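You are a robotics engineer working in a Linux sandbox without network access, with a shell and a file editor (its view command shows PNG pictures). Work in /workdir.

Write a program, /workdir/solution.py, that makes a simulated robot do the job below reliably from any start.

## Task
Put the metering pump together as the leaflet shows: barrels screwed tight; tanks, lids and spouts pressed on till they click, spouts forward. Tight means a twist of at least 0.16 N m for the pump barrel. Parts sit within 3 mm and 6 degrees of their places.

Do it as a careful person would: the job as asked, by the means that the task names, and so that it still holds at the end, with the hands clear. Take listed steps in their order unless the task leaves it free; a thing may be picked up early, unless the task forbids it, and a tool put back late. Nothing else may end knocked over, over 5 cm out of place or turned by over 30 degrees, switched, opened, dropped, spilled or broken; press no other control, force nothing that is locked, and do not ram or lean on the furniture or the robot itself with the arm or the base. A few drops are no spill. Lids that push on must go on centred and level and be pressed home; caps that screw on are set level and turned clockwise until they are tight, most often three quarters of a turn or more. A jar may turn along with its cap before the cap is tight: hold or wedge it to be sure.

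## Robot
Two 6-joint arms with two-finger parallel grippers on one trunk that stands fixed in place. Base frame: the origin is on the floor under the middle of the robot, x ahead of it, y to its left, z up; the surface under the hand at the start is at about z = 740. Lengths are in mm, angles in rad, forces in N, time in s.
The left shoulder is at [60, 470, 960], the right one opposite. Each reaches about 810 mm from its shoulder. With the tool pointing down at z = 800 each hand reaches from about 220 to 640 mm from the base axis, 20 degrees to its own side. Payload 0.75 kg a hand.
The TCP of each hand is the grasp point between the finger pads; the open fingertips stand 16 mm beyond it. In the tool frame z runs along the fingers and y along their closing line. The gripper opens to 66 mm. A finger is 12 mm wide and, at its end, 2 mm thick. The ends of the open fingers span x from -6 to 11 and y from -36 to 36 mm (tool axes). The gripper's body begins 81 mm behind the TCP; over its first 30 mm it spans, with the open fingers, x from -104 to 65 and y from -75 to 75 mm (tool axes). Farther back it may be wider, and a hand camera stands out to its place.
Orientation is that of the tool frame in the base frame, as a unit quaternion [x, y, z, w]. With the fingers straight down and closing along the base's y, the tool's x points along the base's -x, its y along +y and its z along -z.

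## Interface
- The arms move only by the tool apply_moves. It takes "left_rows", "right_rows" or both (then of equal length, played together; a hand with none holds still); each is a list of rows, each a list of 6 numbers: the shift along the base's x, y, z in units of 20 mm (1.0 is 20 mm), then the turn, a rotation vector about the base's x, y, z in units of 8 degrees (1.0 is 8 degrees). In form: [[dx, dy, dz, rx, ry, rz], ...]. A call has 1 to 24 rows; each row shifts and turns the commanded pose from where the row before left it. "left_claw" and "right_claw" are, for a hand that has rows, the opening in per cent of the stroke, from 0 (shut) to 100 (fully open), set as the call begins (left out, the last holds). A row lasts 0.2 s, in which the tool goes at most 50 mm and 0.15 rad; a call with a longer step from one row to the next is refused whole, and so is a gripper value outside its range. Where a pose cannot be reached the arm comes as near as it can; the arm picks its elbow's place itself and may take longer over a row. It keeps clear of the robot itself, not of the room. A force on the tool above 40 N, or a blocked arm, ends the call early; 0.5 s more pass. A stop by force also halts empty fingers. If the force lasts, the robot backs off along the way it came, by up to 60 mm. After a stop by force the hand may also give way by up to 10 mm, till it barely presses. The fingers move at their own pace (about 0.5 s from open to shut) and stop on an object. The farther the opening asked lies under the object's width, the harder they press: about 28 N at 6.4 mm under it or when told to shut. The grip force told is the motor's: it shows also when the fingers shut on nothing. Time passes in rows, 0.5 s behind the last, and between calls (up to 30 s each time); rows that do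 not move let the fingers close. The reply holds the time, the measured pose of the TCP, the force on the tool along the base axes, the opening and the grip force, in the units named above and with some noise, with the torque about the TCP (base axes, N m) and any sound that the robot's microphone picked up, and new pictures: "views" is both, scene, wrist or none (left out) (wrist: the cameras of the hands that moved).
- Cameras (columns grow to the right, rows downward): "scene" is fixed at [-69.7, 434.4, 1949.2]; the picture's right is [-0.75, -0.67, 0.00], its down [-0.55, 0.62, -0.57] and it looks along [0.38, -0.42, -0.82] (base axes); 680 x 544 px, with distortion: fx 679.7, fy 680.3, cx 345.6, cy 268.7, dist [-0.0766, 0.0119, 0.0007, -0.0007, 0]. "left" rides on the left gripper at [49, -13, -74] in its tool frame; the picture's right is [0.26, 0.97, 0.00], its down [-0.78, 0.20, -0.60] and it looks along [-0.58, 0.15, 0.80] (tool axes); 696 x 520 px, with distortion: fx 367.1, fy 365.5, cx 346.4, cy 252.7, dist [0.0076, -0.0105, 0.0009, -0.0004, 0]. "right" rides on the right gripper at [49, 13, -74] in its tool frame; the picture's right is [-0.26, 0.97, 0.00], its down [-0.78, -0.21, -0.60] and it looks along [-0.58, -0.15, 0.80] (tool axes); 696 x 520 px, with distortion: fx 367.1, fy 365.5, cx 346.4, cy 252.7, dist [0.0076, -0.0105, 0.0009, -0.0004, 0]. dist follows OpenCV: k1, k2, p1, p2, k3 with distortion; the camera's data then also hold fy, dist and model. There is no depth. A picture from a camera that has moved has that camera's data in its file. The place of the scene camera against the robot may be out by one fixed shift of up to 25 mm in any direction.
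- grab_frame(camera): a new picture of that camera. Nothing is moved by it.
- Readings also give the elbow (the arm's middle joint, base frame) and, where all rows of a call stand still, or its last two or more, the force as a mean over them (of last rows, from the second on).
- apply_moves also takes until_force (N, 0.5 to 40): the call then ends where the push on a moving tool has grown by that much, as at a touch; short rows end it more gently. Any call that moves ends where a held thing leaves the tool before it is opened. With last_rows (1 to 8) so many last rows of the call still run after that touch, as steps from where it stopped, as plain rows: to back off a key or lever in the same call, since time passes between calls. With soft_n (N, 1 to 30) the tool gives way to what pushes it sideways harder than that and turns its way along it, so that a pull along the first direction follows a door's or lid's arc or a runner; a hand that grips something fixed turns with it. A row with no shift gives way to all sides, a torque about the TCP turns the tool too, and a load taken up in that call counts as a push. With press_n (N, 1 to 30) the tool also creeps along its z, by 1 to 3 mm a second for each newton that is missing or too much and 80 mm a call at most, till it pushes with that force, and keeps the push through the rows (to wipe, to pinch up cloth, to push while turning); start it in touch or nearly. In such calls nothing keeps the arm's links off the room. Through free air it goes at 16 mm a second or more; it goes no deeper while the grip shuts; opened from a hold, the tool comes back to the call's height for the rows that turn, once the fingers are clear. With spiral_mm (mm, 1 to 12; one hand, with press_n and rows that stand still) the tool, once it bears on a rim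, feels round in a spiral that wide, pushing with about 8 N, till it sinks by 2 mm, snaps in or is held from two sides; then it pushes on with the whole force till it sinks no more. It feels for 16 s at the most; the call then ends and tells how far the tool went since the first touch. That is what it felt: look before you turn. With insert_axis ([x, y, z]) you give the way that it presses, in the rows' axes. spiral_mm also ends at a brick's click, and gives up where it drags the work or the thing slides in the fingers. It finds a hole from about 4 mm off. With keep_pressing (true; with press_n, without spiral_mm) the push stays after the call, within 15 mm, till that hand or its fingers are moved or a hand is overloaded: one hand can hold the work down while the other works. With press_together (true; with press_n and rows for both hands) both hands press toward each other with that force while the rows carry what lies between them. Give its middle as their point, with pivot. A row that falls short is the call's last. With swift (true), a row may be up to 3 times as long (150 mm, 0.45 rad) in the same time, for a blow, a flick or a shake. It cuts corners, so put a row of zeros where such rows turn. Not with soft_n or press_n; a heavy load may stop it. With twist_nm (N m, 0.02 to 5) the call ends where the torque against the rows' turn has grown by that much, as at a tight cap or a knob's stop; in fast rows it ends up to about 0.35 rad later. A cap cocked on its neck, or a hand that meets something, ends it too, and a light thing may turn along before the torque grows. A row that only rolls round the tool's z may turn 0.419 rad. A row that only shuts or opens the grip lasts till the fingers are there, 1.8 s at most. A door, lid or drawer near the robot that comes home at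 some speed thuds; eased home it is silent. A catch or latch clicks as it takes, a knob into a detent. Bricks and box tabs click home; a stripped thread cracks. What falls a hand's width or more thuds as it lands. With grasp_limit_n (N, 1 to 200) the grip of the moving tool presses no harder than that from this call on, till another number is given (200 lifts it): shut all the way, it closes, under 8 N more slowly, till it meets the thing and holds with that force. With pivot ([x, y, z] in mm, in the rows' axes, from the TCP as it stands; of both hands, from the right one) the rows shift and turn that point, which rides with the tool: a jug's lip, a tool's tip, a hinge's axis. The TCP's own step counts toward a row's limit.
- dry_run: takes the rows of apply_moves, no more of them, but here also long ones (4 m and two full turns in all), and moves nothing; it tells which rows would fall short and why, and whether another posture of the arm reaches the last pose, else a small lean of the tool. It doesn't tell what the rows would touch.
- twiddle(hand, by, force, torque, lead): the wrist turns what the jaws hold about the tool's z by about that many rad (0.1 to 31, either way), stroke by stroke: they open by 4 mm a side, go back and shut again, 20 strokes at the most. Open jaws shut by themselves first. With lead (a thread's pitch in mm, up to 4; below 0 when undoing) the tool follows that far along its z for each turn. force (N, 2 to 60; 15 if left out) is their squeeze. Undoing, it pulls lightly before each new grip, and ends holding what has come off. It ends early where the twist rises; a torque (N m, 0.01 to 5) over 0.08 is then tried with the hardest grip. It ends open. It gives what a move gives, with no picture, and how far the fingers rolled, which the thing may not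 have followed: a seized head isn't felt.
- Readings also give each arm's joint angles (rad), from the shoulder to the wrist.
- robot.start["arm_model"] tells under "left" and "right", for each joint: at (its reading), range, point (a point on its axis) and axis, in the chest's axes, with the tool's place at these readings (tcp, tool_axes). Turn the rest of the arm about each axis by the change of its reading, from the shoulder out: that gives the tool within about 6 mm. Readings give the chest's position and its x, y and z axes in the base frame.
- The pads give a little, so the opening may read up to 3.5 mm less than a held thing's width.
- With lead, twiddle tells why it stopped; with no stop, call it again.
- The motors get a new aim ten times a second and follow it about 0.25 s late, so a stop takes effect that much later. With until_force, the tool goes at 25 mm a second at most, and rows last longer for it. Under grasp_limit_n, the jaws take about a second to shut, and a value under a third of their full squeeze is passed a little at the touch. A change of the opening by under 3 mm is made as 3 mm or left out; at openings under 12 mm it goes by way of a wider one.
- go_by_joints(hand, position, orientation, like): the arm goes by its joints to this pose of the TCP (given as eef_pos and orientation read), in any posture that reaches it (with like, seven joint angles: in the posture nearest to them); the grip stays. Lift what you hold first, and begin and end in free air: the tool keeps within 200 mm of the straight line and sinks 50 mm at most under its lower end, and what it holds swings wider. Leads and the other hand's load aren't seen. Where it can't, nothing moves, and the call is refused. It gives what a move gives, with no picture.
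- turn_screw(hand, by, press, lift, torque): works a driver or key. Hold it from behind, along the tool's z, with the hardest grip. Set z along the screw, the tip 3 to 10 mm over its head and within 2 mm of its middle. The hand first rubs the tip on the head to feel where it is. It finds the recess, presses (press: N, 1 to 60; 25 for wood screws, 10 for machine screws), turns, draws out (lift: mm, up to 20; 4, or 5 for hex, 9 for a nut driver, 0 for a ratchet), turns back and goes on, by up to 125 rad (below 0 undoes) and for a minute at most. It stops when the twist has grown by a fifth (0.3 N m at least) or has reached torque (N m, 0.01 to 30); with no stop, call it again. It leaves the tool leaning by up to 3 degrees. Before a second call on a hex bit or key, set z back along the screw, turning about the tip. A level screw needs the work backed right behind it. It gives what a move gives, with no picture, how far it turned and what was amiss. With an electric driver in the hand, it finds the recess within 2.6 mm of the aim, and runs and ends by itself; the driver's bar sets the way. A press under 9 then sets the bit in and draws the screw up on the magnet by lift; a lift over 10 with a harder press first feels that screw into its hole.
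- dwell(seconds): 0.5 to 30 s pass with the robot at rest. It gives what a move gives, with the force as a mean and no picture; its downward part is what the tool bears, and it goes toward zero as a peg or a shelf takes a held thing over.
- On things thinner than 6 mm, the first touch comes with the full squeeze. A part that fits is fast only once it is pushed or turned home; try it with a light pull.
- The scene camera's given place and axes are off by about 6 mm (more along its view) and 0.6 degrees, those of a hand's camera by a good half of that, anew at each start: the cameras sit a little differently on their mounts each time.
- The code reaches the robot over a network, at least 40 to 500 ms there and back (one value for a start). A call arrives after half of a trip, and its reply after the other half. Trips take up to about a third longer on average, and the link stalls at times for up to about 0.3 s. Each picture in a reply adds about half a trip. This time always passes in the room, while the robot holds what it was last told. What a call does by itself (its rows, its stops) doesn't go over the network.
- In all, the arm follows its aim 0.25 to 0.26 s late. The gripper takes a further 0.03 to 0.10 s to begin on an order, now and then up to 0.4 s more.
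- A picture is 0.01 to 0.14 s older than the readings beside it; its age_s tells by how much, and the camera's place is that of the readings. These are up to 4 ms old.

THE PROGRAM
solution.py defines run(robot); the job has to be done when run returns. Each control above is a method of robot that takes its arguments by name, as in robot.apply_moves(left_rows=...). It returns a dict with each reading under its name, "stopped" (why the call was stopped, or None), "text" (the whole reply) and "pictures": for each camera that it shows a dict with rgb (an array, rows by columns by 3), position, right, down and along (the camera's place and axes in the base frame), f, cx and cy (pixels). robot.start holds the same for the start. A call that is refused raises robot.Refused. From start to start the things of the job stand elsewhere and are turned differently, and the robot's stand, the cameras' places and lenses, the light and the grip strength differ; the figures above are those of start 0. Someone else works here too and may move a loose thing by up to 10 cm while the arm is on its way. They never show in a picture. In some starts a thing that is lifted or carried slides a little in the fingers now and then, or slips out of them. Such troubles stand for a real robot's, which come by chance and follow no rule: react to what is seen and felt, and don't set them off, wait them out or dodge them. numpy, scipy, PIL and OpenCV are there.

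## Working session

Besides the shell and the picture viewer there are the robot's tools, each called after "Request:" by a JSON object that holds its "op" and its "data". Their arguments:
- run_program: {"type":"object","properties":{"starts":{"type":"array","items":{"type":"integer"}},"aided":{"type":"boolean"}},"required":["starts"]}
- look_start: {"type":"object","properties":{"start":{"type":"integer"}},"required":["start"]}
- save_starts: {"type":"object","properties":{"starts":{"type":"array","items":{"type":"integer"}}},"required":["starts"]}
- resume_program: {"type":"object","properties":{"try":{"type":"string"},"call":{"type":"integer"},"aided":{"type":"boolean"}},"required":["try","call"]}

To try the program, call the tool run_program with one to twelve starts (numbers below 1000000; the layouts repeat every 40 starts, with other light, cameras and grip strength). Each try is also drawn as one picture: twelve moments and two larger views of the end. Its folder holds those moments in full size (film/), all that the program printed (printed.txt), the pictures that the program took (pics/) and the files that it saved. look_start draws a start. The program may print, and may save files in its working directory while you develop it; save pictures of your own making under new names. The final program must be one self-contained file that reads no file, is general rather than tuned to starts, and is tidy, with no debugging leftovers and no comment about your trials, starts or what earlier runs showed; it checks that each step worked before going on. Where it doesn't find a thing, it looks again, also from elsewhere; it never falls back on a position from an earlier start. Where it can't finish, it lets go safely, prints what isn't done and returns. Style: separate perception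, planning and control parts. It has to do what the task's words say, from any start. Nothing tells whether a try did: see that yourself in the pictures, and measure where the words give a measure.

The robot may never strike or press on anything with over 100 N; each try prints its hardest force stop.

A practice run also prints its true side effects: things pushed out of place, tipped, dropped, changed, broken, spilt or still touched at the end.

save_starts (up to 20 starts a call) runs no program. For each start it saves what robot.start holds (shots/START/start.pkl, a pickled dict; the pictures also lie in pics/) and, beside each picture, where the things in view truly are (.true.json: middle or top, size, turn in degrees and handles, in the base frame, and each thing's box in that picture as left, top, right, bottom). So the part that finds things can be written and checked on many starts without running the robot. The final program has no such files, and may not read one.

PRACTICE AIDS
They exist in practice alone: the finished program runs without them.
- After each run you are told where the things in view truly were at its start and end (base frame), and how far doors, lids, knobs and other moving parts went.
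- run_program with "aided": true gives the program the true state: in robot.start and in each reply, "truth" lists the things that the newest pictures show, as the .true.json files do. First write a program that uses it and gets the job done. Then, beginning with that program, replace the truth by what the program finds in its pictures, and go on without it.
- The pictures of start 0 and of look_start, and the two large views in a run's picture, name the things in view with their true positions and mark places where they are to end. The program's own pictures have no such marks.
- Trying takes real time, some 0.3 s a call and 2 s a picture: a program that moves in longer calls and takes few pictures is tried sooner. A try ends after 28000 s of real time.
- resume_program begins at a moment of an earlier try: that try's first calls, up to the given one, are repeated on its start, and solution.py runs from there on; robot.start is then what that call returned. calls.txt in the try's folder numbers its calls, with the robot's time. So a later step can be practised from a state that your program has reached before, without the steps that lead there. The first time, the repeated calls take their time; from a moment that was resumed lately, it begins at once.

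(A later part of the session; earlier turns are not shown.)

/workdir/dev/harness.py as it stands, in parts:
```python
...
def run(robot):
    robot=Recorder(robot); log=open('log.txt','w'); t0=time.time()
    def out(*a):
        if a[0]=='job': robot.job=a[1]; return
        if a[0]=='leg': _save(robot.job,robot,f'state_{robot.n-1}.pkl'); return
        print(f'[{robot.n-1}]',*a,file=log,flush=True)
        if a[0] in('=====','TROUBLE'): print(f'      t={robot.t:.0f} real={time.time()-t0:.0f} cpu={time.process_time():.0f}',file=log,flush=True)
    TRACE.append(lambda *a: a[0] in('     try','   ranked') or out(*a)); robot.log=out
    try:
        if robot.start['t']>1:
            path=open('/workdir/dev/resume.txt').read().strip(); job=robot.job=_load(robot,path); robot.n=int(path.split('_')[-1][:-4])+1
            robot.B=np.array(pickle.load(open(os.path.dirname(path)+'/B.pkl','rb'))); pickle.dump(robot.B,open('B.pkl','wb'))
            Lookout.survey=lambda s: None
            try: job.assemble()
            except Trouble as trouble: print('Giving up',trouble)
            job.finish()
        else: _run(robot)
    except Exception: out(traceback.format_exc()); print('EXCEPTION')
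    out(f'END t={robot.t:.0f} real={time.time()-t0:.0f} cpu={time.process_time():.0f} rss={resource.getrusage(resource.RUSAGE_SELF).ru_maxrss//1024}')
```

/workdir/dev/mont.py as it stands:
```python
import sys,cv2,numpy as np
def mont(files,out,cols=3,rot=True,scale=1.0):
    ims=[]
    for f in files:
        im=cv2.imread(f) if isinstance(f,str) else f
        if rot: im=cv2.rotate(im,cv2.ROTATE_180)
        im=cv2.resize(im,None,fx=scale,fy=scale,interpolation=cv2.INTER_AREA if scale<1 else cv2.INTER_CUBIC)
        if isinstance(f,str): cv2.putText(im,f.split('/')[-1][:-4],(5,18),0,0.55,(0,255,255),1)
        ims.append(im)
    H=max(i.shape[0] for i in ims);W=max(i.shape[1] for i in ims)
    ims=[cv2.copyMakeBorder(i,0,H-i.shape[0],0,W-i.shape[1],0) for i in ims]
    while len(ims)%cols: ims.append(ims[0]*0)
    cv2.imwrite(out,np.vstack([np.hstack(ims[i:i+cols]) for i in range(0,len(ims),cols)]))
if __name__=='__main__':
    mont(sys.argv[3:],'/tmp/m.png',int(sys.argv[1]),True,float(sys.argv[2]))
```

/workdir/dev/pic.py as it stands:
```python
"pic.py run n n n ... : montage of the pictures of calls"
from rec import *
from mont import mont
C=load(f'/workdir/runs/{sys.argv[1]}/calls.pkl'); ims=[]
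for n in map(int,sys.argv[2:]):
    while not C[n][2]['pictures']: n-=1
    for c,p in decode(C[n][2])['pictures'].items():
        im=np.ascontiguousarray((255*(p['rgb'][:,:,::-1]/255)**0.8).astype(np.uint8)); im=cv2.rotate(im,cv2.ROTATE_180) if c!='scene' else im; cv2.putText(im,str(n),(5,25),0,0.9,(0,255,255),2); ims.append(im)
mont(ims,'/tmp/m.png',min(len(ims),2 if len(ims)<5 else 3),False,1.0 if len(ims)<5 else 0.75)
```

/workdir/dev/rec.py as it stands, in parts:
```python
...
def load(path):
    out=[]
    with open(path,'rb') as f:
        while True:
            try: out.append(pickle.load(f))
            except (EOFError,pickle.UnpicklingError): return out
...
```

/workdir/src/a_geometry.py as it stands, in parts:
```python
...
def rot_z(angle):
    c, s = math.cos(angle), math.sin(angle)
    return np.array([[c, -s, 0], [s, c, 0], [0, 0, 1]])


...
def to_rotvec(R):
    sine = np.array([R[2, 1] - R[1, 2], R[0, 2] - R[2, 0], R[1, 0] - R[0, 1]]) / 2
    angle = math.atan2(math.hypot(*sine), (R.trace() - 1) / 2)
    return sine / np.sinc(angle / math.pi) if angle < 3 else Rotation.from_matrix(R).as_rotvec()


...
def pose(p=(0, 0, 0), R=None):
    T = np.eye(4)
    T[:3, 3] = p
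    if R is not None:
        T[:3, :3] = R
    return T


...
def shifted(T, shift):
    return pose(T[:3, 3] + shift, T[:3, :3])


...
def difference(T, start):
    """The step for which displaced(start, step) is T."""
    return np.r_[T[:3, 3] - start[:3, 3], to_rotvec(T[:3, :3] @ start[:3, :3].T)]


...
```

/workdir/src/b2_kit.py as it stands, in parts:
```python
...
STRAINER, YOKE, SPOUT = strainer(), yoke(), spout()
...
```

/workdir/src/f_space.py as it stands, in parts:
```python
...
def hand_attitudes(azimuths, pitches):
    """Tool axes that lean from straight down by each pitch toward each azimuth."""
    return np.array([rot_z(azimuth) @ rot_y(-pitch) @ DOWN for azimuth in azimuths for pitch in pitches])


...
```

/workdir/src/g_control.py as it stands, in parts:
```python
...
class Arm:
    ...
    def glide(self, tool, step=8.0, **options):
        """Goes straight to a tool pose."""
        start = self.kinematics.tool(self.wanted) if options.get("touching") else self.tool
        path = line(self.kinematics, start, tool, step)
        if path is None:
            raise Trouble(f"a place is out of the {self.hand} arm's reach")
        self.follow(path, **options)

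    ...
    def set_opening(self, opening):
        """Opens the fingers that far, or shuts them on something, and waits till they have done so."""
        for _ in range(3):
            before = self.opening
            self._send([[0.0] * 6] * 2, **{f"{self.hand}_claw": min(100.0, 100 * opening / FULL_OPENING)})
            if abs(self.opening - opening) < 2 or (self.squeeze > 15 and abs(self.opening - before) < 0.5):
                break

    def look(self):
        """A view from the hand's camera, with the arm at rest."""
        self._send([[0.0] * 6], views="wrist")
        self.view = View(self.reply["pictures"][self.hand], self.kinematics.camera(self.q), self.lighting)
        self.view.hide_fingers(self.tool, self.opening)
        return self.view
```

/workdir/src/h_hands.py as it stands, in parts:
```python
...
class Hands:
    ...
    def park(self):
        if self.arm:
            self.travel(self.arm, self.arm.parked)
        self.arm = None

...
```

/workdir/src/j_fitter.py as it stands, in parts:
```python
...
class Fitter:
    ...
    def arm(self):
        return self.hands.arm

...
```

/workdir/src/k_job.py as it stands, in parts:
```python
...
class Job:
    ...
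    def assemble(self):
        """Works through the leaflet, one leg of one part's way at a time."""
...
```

```bash
cd /workdir/dev && cat > /tmp/x.py <<'E'
import sys; sys.path.insert(0,'/workdir/dev')
from rec import *
C=load('/workdir/runs/023_start17/calls.pkl')
for n in (82,83,84,91):
    name,kw,r=C[n]; print(n,name,{k:(len(v) if isinstance(v,list) else v) for k,v in kw.items()}); print(r['text'][:900]); print()
print(C[0][2]['arm_model']['left']['range'])
E
python /tmp/x.py; sed -n 25,56p ../runs/023_start17/log.txt | cut -c1-200
```

```text
82 apply_moves {'left_rows': 2, 'left_claw': np.float64(70.45454545454545)}
t: 241.2
left_eef_pos: [337.9, 71.8, 929.0]
left_orientation: [0.997, -0.021, -0.078, 0.013]
left_wrist_force: [-4.3, 5.0, 1.1]
left_mean force: [-5.62, 6.21, -0.4]
left_wrist_torque: [0.05, -0.02, 0.0]
left_gripper_width: 47.2
left_finger_force: 0.1
left_joint angles: [0.906, 0.545, 0.0, 1.225, 0.138, 1.452, -2.3]
left_elbow: [186.9, 307.9, 1186.0]
right_eef_pos: [373.5, -566.9, 1085.8]
right_orientation: [0.152, 0.988, 0.002, -0.001]
right_wrist_force: [2.1, -0.5, -0.1]
right_mean force: [2.84, -0.74, 0.06]
right_wrist_torque: [0.02, -0.02, 0.02]
right_gripper_width: 0.0
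right_finger_force: 25.0
right_joint angles: [-0.302, -0.101, 0.0, 1.6, 0.003, 1.642, 0.003]
right_elbow: [88.0, -478.9, 1264.0]
left joints allow a turn about the tool's z of: [0.698, -5.236]
chest position: [0.1, 0.2, 959.9]
chest axes: [[1.0, 0.0, 0.0], [0.0, 1.0, 0.0], [0.0, 0.0, 1.0]]

83 apply_moves {'left_rows': 24}
t: 247.2
left_eef_pos: [246.0, 102.8, 862.8]
left_orientation: [0.888, -0.269, 0.362, 0.095]
left_wrist_force: [-0.1, -1.8, 3.6]
left_wrist_torque: [0.09, -0.15, 0.22]
left_gripper_width: 47.2
left_finger_force: 0.0
left_joint angles: [1.344, 0.197, 0.0, 2.279, -1.452, 0.52, -1.115]
left_elbow: [85.9, 356.0, 1242.9]
right_eef_pos: [373.3, -566.9, 1086.2]
right_orientation: [0.152, 0.988, 0.002, 0.0]
right_wrist_force: [3.3, -1.0, 0.6]
right_wrist_torque: [0.06, -0.02, -0.02]
right_gripper_width: 0.0
right_finger_force: 23.3
right_joint angles: [-0.302, -0.103, 0.0, 1.6, 0.003, 1.642, 0.003]
right_elbow: [87.0, -478.9, 1265.1]
left joints allow a turn about the tool's z of: [1.92, -4.189]
chest position: [0.1, 0.2, 959.9]
chest axes: [[1.0, 0.0, 0.0], [0.0, 1.0, 0.0], [0.0, 0.0, 1.0]]

84 apply_moves {'left_rows': 5}
t: 248.3
left_eef_pos: [246.5, 102.6, 841.6]
left_orientation: [0.887, -0.27, 0.363, 0.093]
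left_wrist_force: [1.3, -2.8, 3.7]
left_wrist_torque: [-0.02, 0.15, -0.04]
left_gripper_width: 47.2
left_finger_force: 0.0
left_joint angles: [1.344, 0.264, 0.0, 2.286, -1.578, 0.52, -0.974]
left_elbow: [91.1, 337.8, 1234.0]
left hand out of reach, approached as far as the arm can: row 2 (row 2: the arm would meet the robot's body; short by 5.0 mm and 0.0 rad)
right_eef_pos: [373.3, -566.9, 1086.2]
right_orientation: [0.152, 0.988, 0.002, 0.0]
right_wrist_force: [2.8, -0.4, 0.4]
right_wrist_torque: [0.01, -0.01, -0.01]
right_gripper_width: 0.0
right_finger_force: 24.1
right_joint angles: [-0.302, -0.103, 0.0, 1.6, 0.003, 1.642, 0.003]
right_elbow: [87.0, -478.9, 1265.1]
left joints allow a turn about the tool's z of: [2.094, -4.014]
chest position: [0.1, 0.2, 959.9]
chest axes: [[1.0, 0.0, 0.0], [

91 apply_moves {'left_rows': 5}
t: 267.8
left_eef_pos: [248.9, 100.4, 840.7]
left_orientation: [0.888, -0.269, 0.362, 0.093]
left_wrist_force: [1.9, -1.5, 3.2]
left_wrist_torque: [-0.08, 0.28, -0.09]
left_gripper_width: 47.2
left_finger_force: 0.1
left_joint angles: [1.339, 0.271, 0.0, 2.274, -1.566, 0.517, -0.99]
left_elbow: [92.0, 336.0, 1233.2]
left hand out of reach, approached as far as the arm can: row 2 (row 2: the arm would meet the robot's body; short by 3.0 mm and 0.0 rad)
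right_eef_pos: [372.8, -566.7, 1087.2]
right_orientation: [0.152, 0.988, 0.001, 0.002]
right_wrist_force: [1.4, -0.2, 0.1]
right_wrist_torque: [0.03, -0.02, 0.01]
right_gripper_width: 0.0
right_finger_force: 23.8
right_joint angles: [-0.302, -0.105, 0.0, 1.6, 0.003, 1.642, 0.003]
right_elbow: [86.0, -477.8, 1264.8]
left joints allow a turn about the tool's z of: [2.094, -4.014]
chest position: [0.1, 0.2, 959.9]
chest axes: [[1.0, 0.0, 0.0],

[[-3.05433, 3.05433], [-1.81514, 1.22173], [0.0, 0.0], [0.03491, 3.10669], [-3.05433, 3.05433], [-1.8326, 2.19911], [-3.05433, 3.05433]]
[55]   found yoke 0.79
[55]   found spout 0.51
[55]   found spout 0.28
[55]   found strainer 0.51
[55]   found strainer 0.49
[55]   found peg 0.57
[55]   found peg 0.45
[55] ===== blue barrel 1 0.1 [('right', 0, 32.5, [-61, 181, 0]), ('right', 0, 32.5, [-18, 45, 30])]
      t=141 real=326 cpu=76
[57]    refit blue barrel 0.86 0.89 92 True [0.29 0.56 0.59 0.5  0.04 0.02]
[57]    refit spout 0.63 0.79 67 True [ 1.66  1.79  0.23  0.01  0.17 -0.92]
[57]    refit spout 0.35 0.45 74 True [ 1.69  1.05  0.15 -0.15 -0.01  1.1 ]
[60]    refit blue barrel 0.61 0.64 135 True [ 0.3   0.19  0.73  0.7  -0.22  0.14]
[62]    reached [-0.13 -1.04 -0.74 -0.22  0.   -0.08]
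[64]    shut 32.0 32.5 32.8 [-0.24 -0.87 -1.03 -0.15  0.   -0.08]
[65]    standing 0.55 63 [-0.24  0.01  0.    0.13  0.2   0.  ]
[67]       TRUTH pump barrel [-61, 182, 51] foot 22.0 tilt 0 yaw 34
[67]    held 0.53 61 [ 0.04  0.2  -0.08  0.17 -0.01  0.  ] | moved 0.54 61 [ 0.08  0.25 -0.15  0.17  0.   -0.  ]
[67]   -->  1 [-18.  45.  30.] 0.0
[67]    aside [ 6.51 24.14 34.5 ]
[68] TROUBLE the right arm was stopped (stopped in row 5 (right hand): the held thing left the tool; the commanded pose is now the measured one)
      t=197 real=358 cpu=78
[68] TROUBLE the blue barrel slipped out of the fingers
      t=197 real=358 cpu=78
[72]       TRUTH pump barrel [-99, 215, 17] foot -1.0 tilt 91 yaw 57
[78]   found blue barrel 0.88
[78] ===== blue barrel 1 6.2 [('left', 45, 32.5, [-76, 198, 16]), ('left', 45, 32.5, [-18, 45, 30])]
      t=229 real=380 cpu=81
[81]    refit blue barrel 0.92 0.95 76 True [ 0.05 -0.84  0.36 -0.13 -0.2  -0.42]
[81]    refit spout 0.83 1.0 5 False [-0.13 -0.82 -0.01  0.02 -0.    0.  ]
[81]    refit spout 0.0 0.0 0 False [0. 0. 0. 0. 0. 0.]
[84] TROUBLE the left arm was stopped (out of reach)
```

```bash
cd /workdir && for s in 20 2; do echo "######## $s"; awk '/===== spout/{f=1} f' runs/023_start$s/log.txt | grep -v -E "settle|lower|press|base |t=" | cut -c1-200 | head -70; done
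```

```text
######## 20
[677] ===== spout -1 3.9 [('left', 42, 6, [-70, 356, 0]), ('left', 42, 6, [-67, -20, 30])]
[680]    refit spout 0.7 0.85 25 False [ 0.18  0.04  0.08 -0.15  0.09  0.06]
[680]    refit spout 0.49 0.62 73 True [ 0.84 -0.44  0.15  0.06  0.1  -0.71]
[683]    refit spout 0.72 0.81 102 True [ 1.29 -0.44 -0.15 -0.25 -0.17 -0.3 ]
[685]    reached [-0.34 -0.3  -0.93  0.18 -0.07 -0.03]
[687]    shut 4.6 6 32.8 [ 0.87 -0.74 -1.08  0.06 -0.24  0.03]
[688]    standing 0.65 61 [-0.04 -0.14  0.36  0.07 -0.18  0.73]
[690]       TRUTH spout [-80, 374, 60] foot 25.0 tilt 0 yaw -155
[690]    held 0.75 69 [-0.08  0.07  0.09 -0.04  0.01  0.02] | moved 0.77 70 [-0.09  0.09  0.12 -0.04  0.01  0.03]
[690]   -->  -1 [-67.78 -20.28  30.31] 1.8
[690]    aside [-25.     0.15  35.  ]
[694]       TRUTH spout [-112, -19, 96] foot 58.0 tilt 7 yaw -91
[694]    held 0.46 41 [ 3.12 -0.1  -1.27 -0.4  -3.96 -0.71] | moved 0.68 56 [ 5.   -0.15 -2.56 -0.38 -5.96 -0.8 ]
[694] TROUBLE the spout has slid in the fingers
[695]    held 0.7 57 [ 0.05 -0.01  0.04  0.01 -0.47  0.06] | moved 0.74 61 [-0.17 -0.02  0.27  0.03 -0.77  0.14]
[695]   -->  -1 [-67.78 -20.28  30.31] 2.7
[695]    aside [ 0.  0. 35.]
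[697]       TRUTH spout [-89, -21, 100] foot 65.0 tilt 1 yaw -90
[697]    held 0.69 57 [-0.03 -0.04  0.08 -0.03 -0.28  0.06] | moved 0.69 55 [-0.05 -0.04  0.1  -0.03 -0.24  0.08]
[700]       TRUTH spout [-88, -20, 84] foot 49.0 tilt 1 yaw -89
[700]    held 0.62 50 [ 0.04 -0.02  0.05 -0.02 -0.29  0.07] | moved 0.69 55 [-0.12 -0.03  0.3   0.03 -0.79  0.18]
[722]       TRUTH spout [-89, -21, 65] foot 30.0 tilt 0 yaw -90
[722]    refit spout 0.84 0.86 44 True [-0.12  0.02  0.27  0.16 -0.07  0.04]
[722] ===== spout 1 1.6 [('left', 15, 6, [63, 380, 0]), ('left', 15, 6, [-67, 20, 29])]
[726]    refit spout 0.43 0.51 73 True [ 0.54  0.4   0.02 -0.12 -0.25  0.42]
[729]    refit spout 0.6 0.68 92 True [ 0.13  0.72 -0.07 -0.02  0.08 -0.32]
[731]    reached [-0.07  0.43 -0.17 -0.03  0.22  0.1 ]
[733]    shut 4.6 6 33.5 [-0.18  0.09 -0.37 -0.16  0.21 -0.14]
[734]       TRUTH spout [80, 394, 35] foot 0.0 tilt 1 yaw 128
[734]    standing 0.2 13 [ 0.2   0.61 -0.21  0.34  0.66 -0.7 ]
[736]       TRUTH spout [80, 394, 61] foot 25.0 tilt 1 yaw 128
[736]    held 0.3 19 [-0.27 -0.16 -0.38 -0.32  0.44 -0.3 ] | moved 0.37 27 [-10.01  -6.07 -19.72  -5.26   8.42   0.22]
[736]   -->  None [ 63.53 381.34   0.57] 4.4
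[736]    aside [11.37 43.54 40.  ]
[739]       TRUTH spout [51, 428, 96] foot 57.0 tilt 7 yaw -96
[739]    held 0.17 13 [ 1.03 -0.41  0.17 -0.3  -0.9  -0.09] | moved 0.24 16 [ 8.64 -2.22  0.31 -1.96 -7.74 -0.1 ]
[739]    refit peg 0.0 0.0 21 True [0. 0. 0. 0. 0. 0.]
[742]       TRUTH spout [39, 384, 78] foot 38.0 tilt 8 yaw -96
[742]    held 0.18 13 [ 1.15 -0.45 -0.13 -0.33 -1.01 -0.1 ] | moved 0.21 16 [ 3.14 -0.95 -4.78 -0.67 -2.31 -0.13]
[742]    refit peg 0.0 0.0 0 False [0. 0. 0. 0. 0. 0.]
[761] TROUBLE the spout did not come to stand as planned
[764]       TRUTH spout [12, 404, 7] foot -7.0 tilt 90 yaw -130
[771]   found spout 0.5
[771] TROUBLE the spout cannot be brought to its place
[771] TROUBLE the spout cannot be brought to its place
[771] TROUBLE the spout cannot be brought to its place
[771] TROUBLE the spout cannot be brought to its place
[771] TROUBLE the spout cannot be brought to its place
[771] TROUBLE the spout cannot be brought to its place
[771] TROUBLE the spout cannot be brought to its place
[771] TROUBLE the spout cannot be brought to its place
[771] TROUBLE the spout cannot be brought to its place
[771] TROUBLE the spout cannot be brought to its place
[771] TROUBLE the spout cannot be brought to its place
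[771] TROUBLE the spout cannot be brought to its place
[771] TROUBLE the spout cannot be brought to its place
[771] TROUBLE the spout cannot be brought to its place
[771] TROUBLE the spout cannot be brought to its place
[771] TROUBLE the spout cannot be brought to its place
[771] TROUBLE the spout cannot be brought to its place
[771] TROUBLE the spout cannot be brought to its place
[771] TROUBLE the spout cannot be brought to its place
[771] TROUBLE the spout cannot be brought to its place
[771] TROUBLE the spout cannot be brought to its place
[771] TROUBLE the spout cannot be brought to its place
[771] TROUBLE the spout cannot be brought to its place
[771] TROUBLE the spout cannot be brought to its place
######## 2
[725] ===== spout -1 1.6 [('left', 15, 6, [-62, 316, 0]), ('left', 15, 6, [-68, -20, 29])]
[729]    refit spout 0.41 0.46 69 True [-0.49  0.13 -0.01  0.11  0.06  0.39]
[729]    refit spout 0.54 0.7 85 True [-0.58  0.02 -0.24  0.12  0.17 -0.41]
[732]    refit spout 0.5 0.55 84 True [-0.68 -0.33  0.   -0.28  0.31  0.88]
[735]    reached [ 0.73  1.46  0.09  0.    0.22 -0.07]
[737]    shut 4.6 6 27.4 [ 0.51  1.84 -0.89 -0.06  0.24 -0.11]
[738]    standing 0.31 17 [ 0.18  0.08 -0.1   0.56 -0.64  0.27]
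[740]       TRUTH spout [-51, 298, 61] foot 26.0 tilt 1 yaw 34
[740]    held 0.41 25 [ 0.12  0.37  0.16  0.57 -0.13 -0.22] | moved 0.4 24 [ 0.22  0.23  0.34  0.65 -0.09 -0.15]
[740]   -->  -1 [-68.   -20.06  29.88] 1.0
[740]    aside [-12.05 -43.36  35.  ]
[743]       TRUTH spout [-100, -62, 98] foot 62.0 tilt 1 yaw -94
[743]    held 0.51 28 [-0.79 -0.04  0.75  0.21  0.85  0.28] | moved 0.55 31 [ 2.19 -0.75 -0.48 -1.74 -5.06 -0.51]
[746]       TRUTH spout [-89, -17, 82] foot 47.0 tilt 0 yaw -94
[746]    held 0.56 26 [-0.18  0.02 -0.21  0.04  0.24  0.13] | moved 0.59 33 [ 2.21 -0.73 -0.68 -1.8  -4.93 -0.57]
[765]       TRUTH spout [-89, -18, 65] foot 30.0 tilt 0 yaw -97
[765]    refit spout 0.75 0.86 64 True [-0.2  -0.14  0.36 -0.59  0.89 -5.38]
[765] ===== spout 1 1.9 [('left', 15, 6, [-49, 370, 0]), ('left', 15, 6, [-67, 20, 29])]
[769]    refit spout 0.6 0.75 74 True [ 0.21 -0.21  0.1  -0.31 -0.    0.15]
[772]    refit spout 0.52 0.59 92 True [-0.3  -0.14  0.03 -0.68 -0.35  0.74]
[774]    reached [ 0.35  1.34  0.53  0.02  0.1  -0.01]
[776]    shut 4.6 6 27.0 [ 0.13  0.93  0.06  0.09 -0.17 -0.06]
[777]       TRUTH spout [-71, 372, 35] foot 0.0 tilt 2 yaw -93
[777]    standing 0.43 28 [-0.24 -0.62  0.17 -1.36 -0.26 -0.71]
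[779]       TRUTH spout [-71, 373, 60] foot 25.0 tilt 1 yaw -94
[779]    held 0.47 33 [ 0.06  0.13  0.19  0.1  -0.1  -0.56] | moved 0.49 35 [ 0.45  0.11 -0.23  0.03 -0.33 -0.63]
[779]   -->  1 [-67.78  20.75  29.7 ] 0.7
[779]    aside [-13.28  49.74  35.  ]
[782]       TRUTH spout [-101, 73, 100] foot 65.0 tilt 1 yaw -94
[782]    held 0.29 9 [-0.    0.14 -0.15  0.3   0.02  0.15] | moved 0.42 21 [ 6.53 -0.9  -9.98 -1.45 -6.99 -0.65]
[782] TROUBLE the spout has slid in the fingers
[783]    held 0.45 22 [ 0.18 -0.06  0.05 -0.03 -0.2  -0.12] | moved 0.44 23 [ 0.91 -0.25 -0.46 -0.26 -0.92 -0.12]
[783]   -->  1 [-67.78  20.75  29.7 ] 0.9
[783]    aside [-13.45  49.69  35.  ]
[785]       TRUTH spout [-102, 71, 111] foot 72.0 tilt 8 yaw -94
[785]    held 0.39 23 [ 0.63 -0.17 -0.87 -0.13 -0.67 -0.13] | moved 0.41 28 [  8.58  -1.57 -19.69  -1.14  -6.01   0.46]
[788]       TRUTH spout [-91, 22, 97] foot 57.0 tilt 9 yaw -94
[788]    held 0.36 22 [ 0.7  -0.14 -1.31 -0.12 -0.76 -0.19] | moved 0.39 23 [-7.01  1.42  0.29  2.01  7.99  0.71]
[809]     wiggle [-0.99  1.   -5.32] [-6.51  5.95 19.69] 
[810]     wiggle [-1.17  1.21 -5.54] [ 2.5  -6.93 21.79] 
[811]     wiggle [-1.54  1.16 -5.87] [ 2.53 -5.49 21.37] 
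[812]     wiggle [-1.75  1.11 -5.96] [-8.4   8.61 19.24] 
[813]     wiggle [-1.77  1.24 -5.96] [-2.01  0.42 21.46] 
[814] TROUBLE the spout did not go home
[816]       TRUTH spout [-91, 23, 104] foot 68.0 tilt 1 yaw -95; spout [-89, -18, 65] foot 30.0 tilt 0 yaw -97
[816]    held 0.22 14 [-0.83 -0.01  0.62 -0.06  0.82 -0.34] | moved 0.34 17 [ 6.41 -1.28 -0.23 -1.35 -6.91 -0.15]
[816]   -->  1 [-67.66  20.73  29.47] 0.7
[816]    aside [-13.56  49.66  35.  ]
[818]       TRUTH spout [-106, 72, 115] foot 80.0 tilt 1 yaw -95
[818]    held 0.3 14 [ 0.7  -0.3   0.37 -0.28 -0.73 -0.27] | moved 0.42 19 [ 6.29 -1.24  0.01 -1.37 -6.92 -0.3 ]
[818] TROUBLE the spout has slid in the fingers
[819]    held 0.44 20 [-0.14  0.05  0.26  0.23  0.12 -0.18] | moved 0.44 20 [-0.13  0.05  0.23  0.24  0.14 -0.18]
[819]   -->  1 [-67.66  20.73  29.47] 2.2
[819]    aside [ 0.  0. 64.]
[821]       TRUTH spout [-90, 23, 144] foot 106.0 tilt 7 yaw -95
[821]    held 0.34 18 [-0.11  0.03  0.04  0.1   0.1  -0.09] | moved 0.37 20 [ 1.38 -0.25 -4.26 -0.29 -1.43 -0.4 ]
[824]       TRUTH spout [-90, 23, 104] foot 65.0 tilt 7 yaw -95
[824]    held 0.33 18 [-0.03  0.03  0.01  0.11  0.01 -0.02] | moved 0.34 18 [ 1.37 -0.21 -4.45 -0.26 -1.34 -0.36]
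[847]     wiggle [-0.1  -0.09 -5.15] [-9.51 10.   26.39] 
[848]     wiggle [-0.48  0.38 -5.27] [-0.3  -2.6  30.85] 
[849]     wiggle [-1.03  0.49 -5.49] [-0.72 -0.5  31.15] 
[850]     wiggle [-1.06  0.36 -5.48] [-10.28  12.11  26.72] 
[851]     wiggle [-1.    0.41 -5.49] [-4.98  4.57 29.82] 
[852] TROUBLE the spout did not go home
[854]    held 0.4 19 [ 2.28 -0.41  1.54 -0.24 -2.23 -0.02] | moved 0.4 19 [ 3.33 -0.66 -0.73 -0.69 -3.72 -0.2 ]
[854]   -->  None [-63.45 316.14  -0.46] 0.6
[854]    aside [10.66 43.72 40.  ]
[857]       TRUTH spout [-80, 361, 91] foot 54.0 tilt 3 yaw -94
[857]    held 0.32 20 [ 2.3  -0.43  1.29 -0.45 -2.29 -0.34] | moved 0.3 20 [ 2.45 -0.49  1.03 -0.51 -2.33 -0.47]
[857]    refit peg 0.0 0.0 21 True [0. 0. 0. 0. 0. 0.]
```

```bash
cd /workdir/dev && python pic.py 023_start20 690 694 736 739 && cp /tmp/m.png /tmp/m1.png && python pic.py 023_start0 733 739 772 778
```

```text
(no output)
```

View /tmp/m1.png

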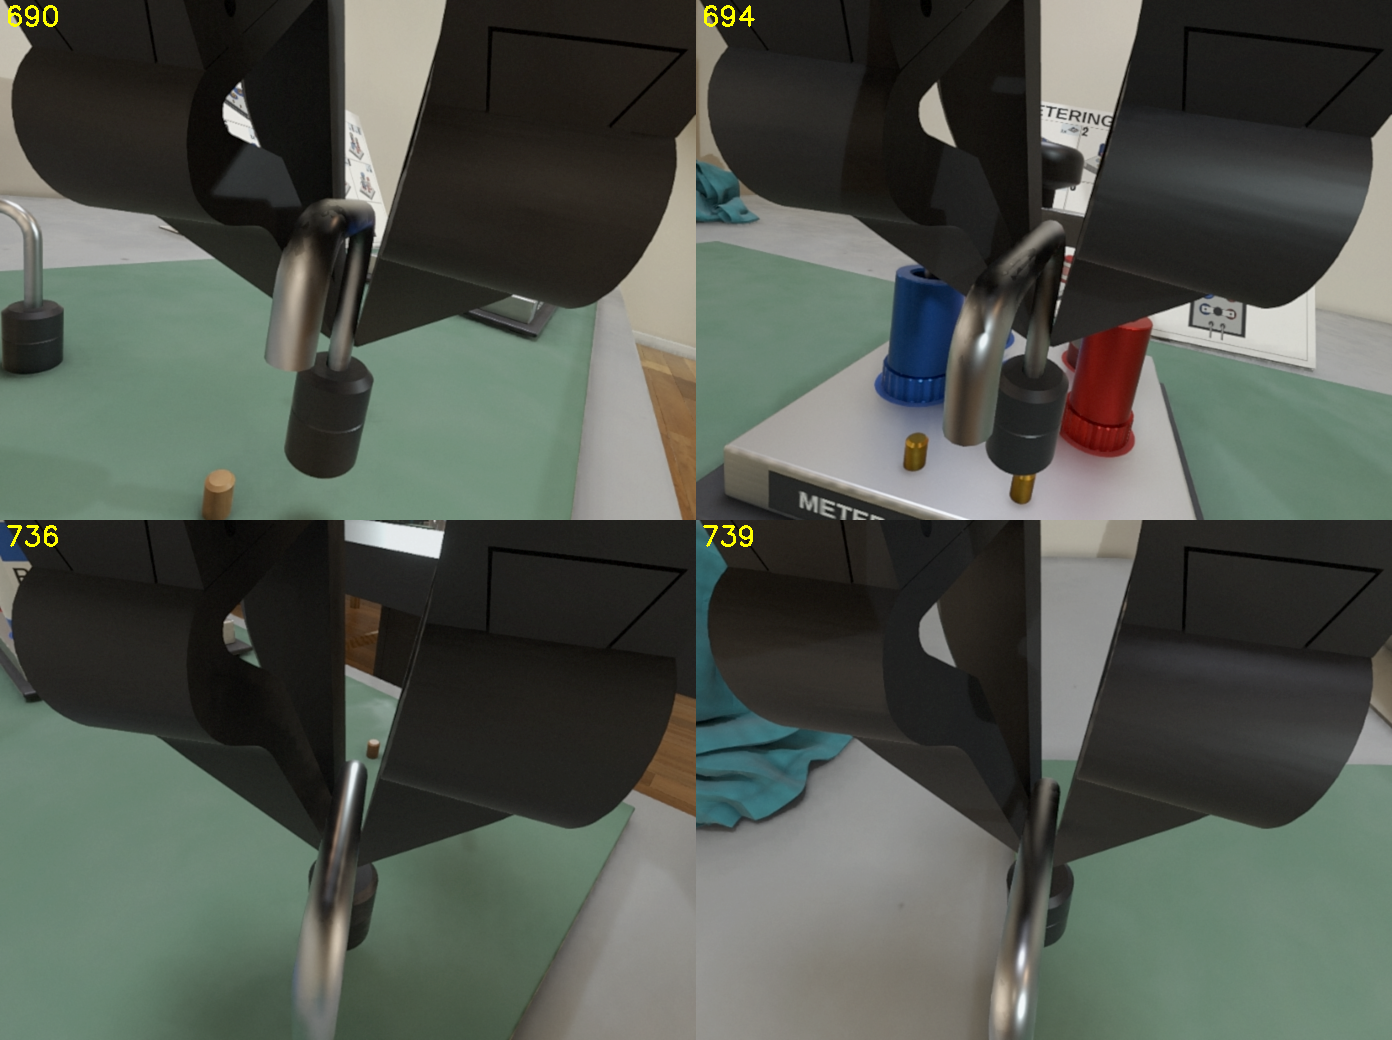

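View /tmp/m.png

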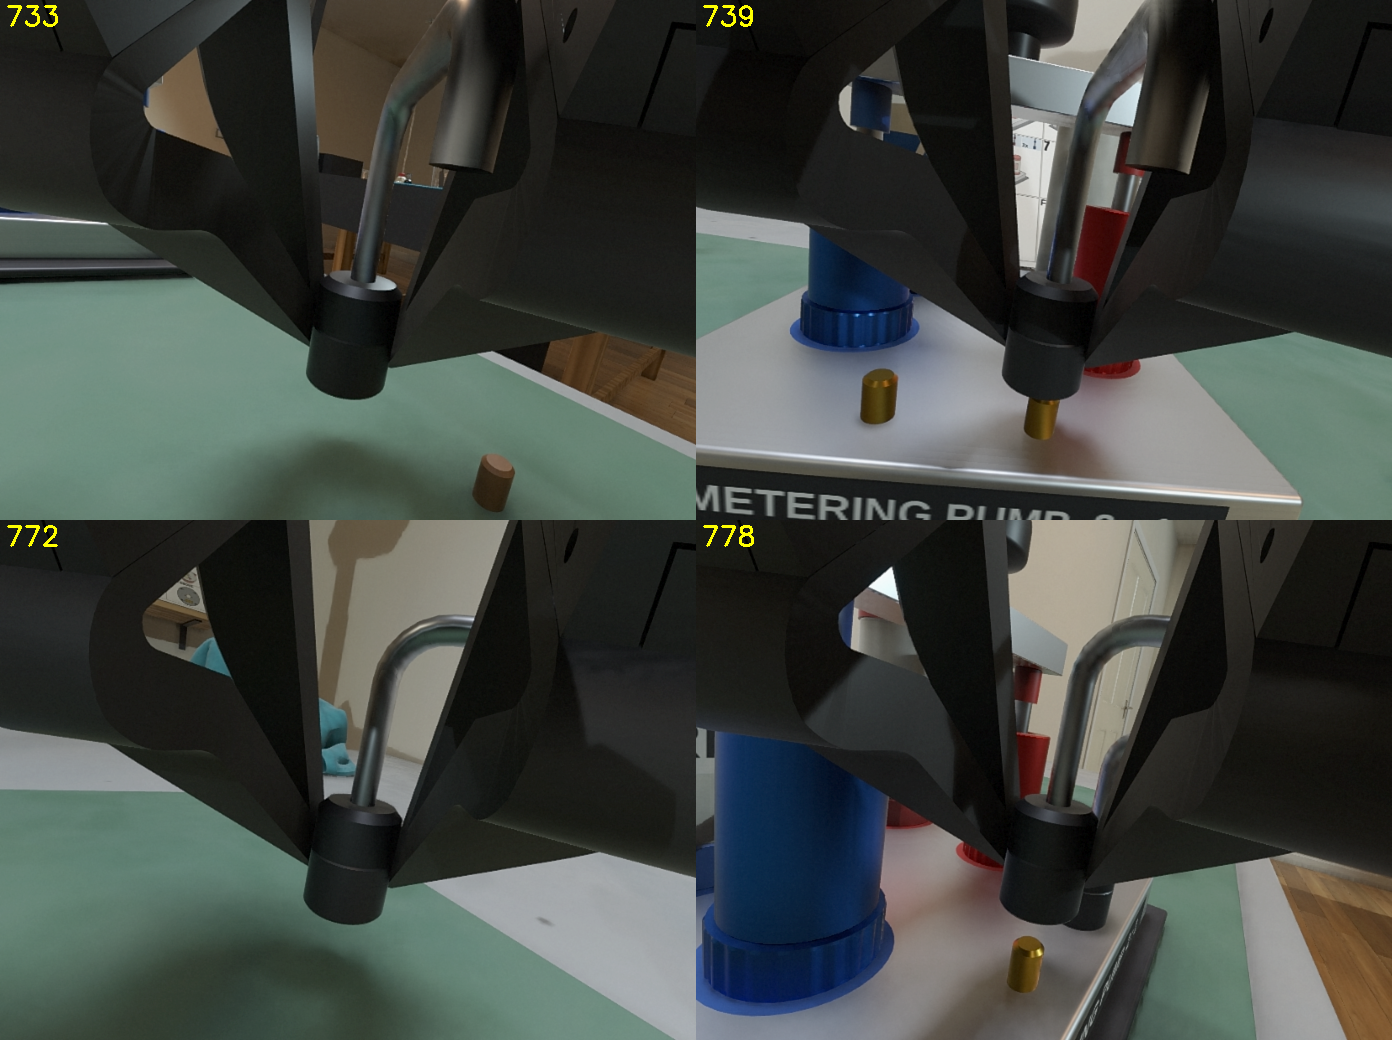

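```bash
cd /workdir && ls runs/023_start15 | grep state | sort -t_ -k2 -n | tail -4; cat dev/build.py; sed -n 1,105p src/a_geometry.py
```

```text
state_708.pkl
state_751.pkl
state_769.pkl
state_807.pkl
"build.py [dev] -> /workdir/solution.py"
import sys,re,glob
order='a_geometry b_shapes b2_kit c_vision c2_world d_finding d2_tracking e_kinematics f_space f2_plan g_control h_hands i_lookout j_fitter k_job'.split()
dev='dev' in sys.argv; out=[]
for n in order:
    L=open(f'/workdir/src/{n}.py').read().split('\n')
    L=[l for l in L if not re.match(r'from \w+ import \*',l) and (dev or not l.rstrip().endswith('#dev'))]
    out.append('\n'.join(L).strip('\n'))
s=out[0]
for part in out[1:]: s+=('\n\n\n' if part.startswith(('#','def','class','@')) or True else '\n\n')+part
if dev: s+='\n\n'+open('/workdir/dev/harness.py').read()
open(sys.argv[-1] if sys.argv[-1].endswith('.py') and len(sys.argv)>1 else '/workdir/solution.py','w').write(s+'\n')
import copy
import functools
import itertools
import math
from dataclasses import dataclass, replace
from operator import itemgetter

import cv2
import numpy as np
from scipy.optimize import least_squares
from scipy.spatial import ConvexHull
from scipy.spatial.transform import Rotation

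# =============================================================================================
# Geometry
# =============================================================================================

X, Y, Z = np.eye(3)
DOWN = np.diag([-1.0, 1.0, -1.0])


def unit(v):
    return v / (np.linalg.norm(v, axis=-1, keepdims=True) + 1e-12)


def rot_y(angle):
    c, s = math.cos(angle), math.sin(angle)
    return np.array([[c, 0, s], [0, 1, 0], [-s, 0, c]])


def rot_z(angle):
    c, s = math.cos(angle), math.sin(angle)
    return np.array([[c, -s, 0], [s, c, 0], [0, 0, 1]])


def from_rotvec(v):
    return cv2.Rodrigues(np.array(v, float))[0]


def to_rotvec(R):
    sine = np.array([R[2, 1] - R[1, 2], R[0, 2] - R[2, 0], R[1, 0] - R[0, 1]]) / 2
    angle = math.atan2(math.hypot(*sine), (R.trace() - 1) / 2)
    return sine / np.sinc(angle / math.pi) if angle < 3 else Rotation.from_matrix(R).as_rotvec()


def align(a, b):
    """The smallest rotation that takes direction a to direction b."""
    axis = np.cross(a, b)
    if np.linalg.norm(axis) < 1e-9:
        return np.eye(3) if a @ b > 0 else from_rotvec(unit(np.cross(a, [0.6, 0.8, 0])) * math.pi)
    return from_rotvec(unit(axis) * math.atan2(np.linalg.norm(axis), a @ b))


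def wrap(angle):
    return (angle + math.pi) % (2 * math.pi) - math.pi


def pose(p=(0, 0, 0), R=None):
    T = np.eye(4)
    T[:3, 3] = p
    if R is not None:
        T[:3, :3] = R
    return T


def inverse(T):
    return pose(-T[:3, :3].T @ T[:3, 3], T[:3, :3].T)


def move(T, points):
    return np.asarray(points) @ T[:3, :3].T + T[:3, 3]


def shifted(T, shift):
    return pose(T[:3, 3] + shift, T[:3, :3])


def turned(T, R, pivot):
    return pose(pivot + R @ (T[:3, 3] - pivot), R @ T[:3, :3])


def displaced(T, step):
    """T shifted by step[:3] and turned about its own origin by step[3:], both in outer axes."""
    return pose(T[:3, 3] + step[:3], from_rotvec(step[3:]) @ T[:3, :3])


def difference(T, start):
    """The step for which displaced(start, step) is T."""
    return np.r_[T[:3, 3] - start[:3, 3], to_rotvec(T[:3, :3] @ start[:3, :3].T)]


def tilt_of(T):
    return math.acos(min(1.0, max(-1.0, T[2, 2])))


def yaw_of(T):
    return math.atan2(T[1, 0] - T[0, 1], T[0, 0] + T[1, 1])


def ramp(x, low, high):
    return np.clip((x - low) / (high - low), 0, 1)


TRACE=[] #dev
def trace(*a): [f(*a) for f in TRACE] #dev
```

```bash
cd /workdir && python - <<'E'
s=open('dev/harness.py').read()
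s=s.replace("""            try: job.assemble()
""","""            if os.path.exists('/workdir/dev/exp.py'): exec(open('/workdir/dev/exp.py').read(),{**globals(),'job':job,'robot':robot,'out':out}); return
            try: job.assemble()
""")
open('dev/harness.py','w').write(s)
E
cat > dev/exp.py <<'E'
hands,world=job.hands,job.world; arm=hands.arm
def yaws(tag):
    arm.look(); print(tag,[(round(t['yaw'],1),np.round(np.array(t['centre'])-robot.B,1).tolist(),t['tilt']) for t in robot.truth if t['name']=='spout'],arm.force,arm.torque,arm.opening,arm.heard)
yaws('start')
seat=world.seat(SPOUT,1); T=seat@pose(R=rot_z(math.radians(-10)))
att=hand_attitudes([0],[math.radians(15)])[0]; G=pose(np.array([-33,0,65.4])-att@[2.5,0,7],att)
arm.glide(shifted(arm.tool,Z*20))
arm.glide(shifted(T@G,Z*40)); arm.set_opening(24); arm.glide(T@G,step=5); yaws('around')
arm.set_opening(0); yaws('shut')
for a in (-7,-4,-1,2,5):
    arm.glide(seat@pose(R=rot_z(math.radians(a)))@G,touching=True); yaws(f'turn {a} {np.round(difference(arm.tool,seat@pose(R=rot_z(math.radians(a)))@G)*[1,1,1,57,57,57],1)}')
arm.set_opening(24); yaws('open')
arm.glide(shifted(arm.tool,Z*40)); yaws('up')
hands.park()
# body map
r=arm.reply; p0=np.array(r['left_eef_pos']); R0=Rotation.from_quat(r['left_orientation']).as_matrix()
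for y in (0,100,200,300):
  for z in (900,950,1000,1050,1100):
    res=[]
    R=hand_attitudes([-0.5],[math.radians(40)])[0]
    p1=np.array([260,y,z])+R[:,2]*200
    rows=[np.r_[(p1-p0)/20,np.degrees(to_rotvec(R@R0.T))/8].tolist()]+[[-0.5,0,0,0,0,0]]*22
    t=robot.robot.dry_run(left_rows=rows)['text']
    m=__import__('re').search(r'row (\d+)[^\n]*',t)
    print(y,z,(270-10*int(m.group(1)),m.group(0)[:90]) if m else t[:100])
E
echo /workdir/runs/023_start15/state_807.pkl > dev/resume.txt; python dev/build.py dev; sed -n 800,812p runs/023_start15/calls.txt | cut -c1-120
```

```text
800 1361.0 s apply_moves
801 1361.8 s apply_moves
802 1362.9 s apply_moves
803 1364.1 s apply_moves
804 1365.2 s apply_moves
805 1366.8 s apply_moves
806 1369.6 s apply_moves
807 1370.4 s apply_moves
808 1374.1 s apply_moves
809 1375.6 s apply_moves
810 1376.3 s apply_moves
811 1381.5 s apply_moves
812 1382.8 s apply_moves
```

Request:
{"op": "resume_program", "data": {"try": "023_start15", "call": 807, "aided": true}}

```text
start 15: the program ran to its end; ended at 1408 s after 45 calls; force stops 0; side effects: none; picture: runs/024_start15/film.png
truly, at the start (base frame, mm): strainer middle [526.0, -303.0, 767.0], turned 102.0 degrees; piston middle [370.0, -250.0, 795.0], turned 90.0 degrees; strainer middle [626.0, -367.0, 767.0], turned 64.0 degrees; piston middle [370.0, -310.0, 795.0], turned 90.0 degrees; yoke middle [430.0, 336.0, 770.0], turned 104.0 degrees; resin tank middle [628.0, 132.0, 797.0], turned -3.0 degrees; tank lid middle [566.0, 313.0, 759.0], turned 36.0 degrees; pump barrel middle [472.0, 142.0, 779.0], turned -92.0 degrees; spout middle [366.0, 358.0, 785.0], turned 173.0 degrees; hardener tank middle [579.0, -431.0, 797.0], turned -157.0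 degrees; tank lid middle [508.0, -210.0, 759.0], turned 25.0 degrees; pump barrel middle [493.0, -444.0, 779.0], turned -150.0 degrees; spout middle [563.0, 193.0, 785.0], turned 155.0 degrees; pump base middle [435.0, -50.0, 770.0], turned -90.0 degrees; green carrying board middle [470.0, -50.0, 751.0], turned -90.0 degrees
truly, at the end (base frame, mm): piston middle [417.0, -5.0, 836.0], turned 151.0 degrees; yoke middle [418.0, -50.0, 885.0], turned -90.0 degrees; resin tank middle [487.0, -5.0, 828.0], turned -18.0 degrees; tank lid middle [487.0, -5.0, 878.0], turned 36.0 degrees; pump barrel middle [417.0, -5.0, 809.0], turned -76.0 degrees; spout middle [347.0, -32.0, 816.0], turned -83.0 degrees; hardener tank middle [487.0, -95.0, 828.0], turned -110.0 degrees; tank lid middle [487.0, -95.0, 878.0], turned 25.0 degrees; pump barrel middle [417.0, -95.0, 809.0], turned -86.0 degrees; spout middle [346.0, -70.0, 815.0], turned -91.0 degrees; teal t-shirt middle [707.0, 618.0, 786.0], its own corners (two of the hem, then the upper outer ends) [[712.0, 646.0, 786.0], [614.0, 608.0, 741.0], [690.0, 644.0, 741.0], [780.0, 499.0, 741.0]], the middle of its top edge [695.0, 589.0, 747.0], 12% lying open
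, 24.0, 65.0], 0), (-91.0, [-89.0, -20.0, 65.0], 0)] [ 0.1  -0.25  2.64] [0.18 0.08 0.05] 24.6 snap
shut [(-100.0, [-89.0, 24.0, 65.0], 0), (-91.0, [-89.0, -20.0, 65.0], 0)] [-4.08  9.2   1.89] [-0.22 -0.16 -0.05] 4.5 snappop
turn -7 [-0.8 -2.7  2.  -0.3 -0.1  0.1] [(-97.0, [-88.0, 21.0, 67.0], 3), (-91.0, [-89.0, -20.0, 65.0], 0)] [-6.44 13.02  0.05] [-0.24  0.09 -0.03] 4.5 snappop
turn -4 [-0.7 -3.   1.8 -0.2 -0.2 -0. ] [(-94.0, [-88.0, 20.0, 67.0], 4), (-91.0, [-89.0, -20.0, 65.0], 0)] [-6.3  13.59  0.46] [-0.26  0.06 -0.05] 4.5 snappop
turn -1 [ 0.1 -3.   2.  -0.1  0.  -0. ] [(-91.0, [-87.0, 19.0, 67.0], 4), (-91.0, [-89.0, -20.0, 65.0], 0)] [-6.97 14.39  0.36] [-0.22  0.07 -0.03] 4.5 snappop
turn 2 [ 0.3 -2.2  2.5 -0.1 -0.1 -0.2] [(-88.0, [-87.0, 19.0, 67.0], 4), (-91.0, [-89.0, -20.0, 65.0], 0)] [-6.4  14.53  0.15] [-0.21  0.04 -0.05] 4.5 snappop
turn 5 [ 0.5 -2.9  2.3  0.  -0.1 -0.1] [(-85.0, [-87.0, 17.0, 67.0], 4), (-91.0, [-89.0, -20.0, 65.0], 0)] [-6.84 15.21  0.19] [-0.2   0.04 -0.04] 4.5 snappop
open [(-85.0, [-91.0, 21.0, 65.0], 6), (-91.0, [-89.0, -20.0, 65.0], 0)] [-0.78  3.1  -0.15] [-0.15  0.   -0.02] 24.6 snappop
up [(-83.0, [-88.0, 18.0, 66.0], 0), (-91.0, [-89.0, -20.0, 65.0], 0)] [ 0.39 -0.55 -5.23] [-0.2  -0.13 -0.04] 24.6 snappop
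0 900 (170, 'row 10, 11, 12, 13, 14, 15, 16, 17, 18, 19, 20, 21, 22, 23 (row 10: the arm would meet the')
0 950 (160, 'row 11, 12, 13, 14, 15, 16, 17, 18, 19, 20, 21, 22, 23 (row 11: the arm would meet the rob')
0 1000 every row is in reach
0 1050 every row is in reach
0 1100 every row is in reach
100 900 (170, 'row 10, 11, 12, 13, 14, 15, 16, 17, 18, 19, 20, 21, 22, 23 (row 10: the arm would meet the')
100 950 (160, 'row 11, 12, 13, 14, 15, 16, 17, 18, 19, 20, 21, 22, 23 (row 11: the arm would meet the rob')
100 1000 every row is in reach
100 1050 every row is in reach
100 1100 every row is in reach
200 900 (170, 'row 10, 11, 12, 13, 14, 15, 16, 17, 18, 19, 20, 21, 22, 23 (row 10: the arm would meet the')
200 950 (160, 'row 11, 12, 13, 14, 15, 16, 17, 18, 19, 20, 21, 22, 23 (row 11: the arm would meet the rob')
200 1000 every row is in reach
200 1050 every row is in reach
200 1100 every row is in reach
300 900 (260, 'row 1, 2, 3, 4, 5, 6, 10, 11, 12, 13, 14, 15, 16, 17, 18, 19, 20, 21, 22, 23 (row 1: the a')
300 950 (260, "row 1, 11, 12, 13, 14, 15, 16, 17, 18, 19, 20, 21, 22, 23 (row 1: the arm can't take that ")
300 1000 every row is in reach
300 1050 every row is in reach
300 1100 every row is in reach
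```

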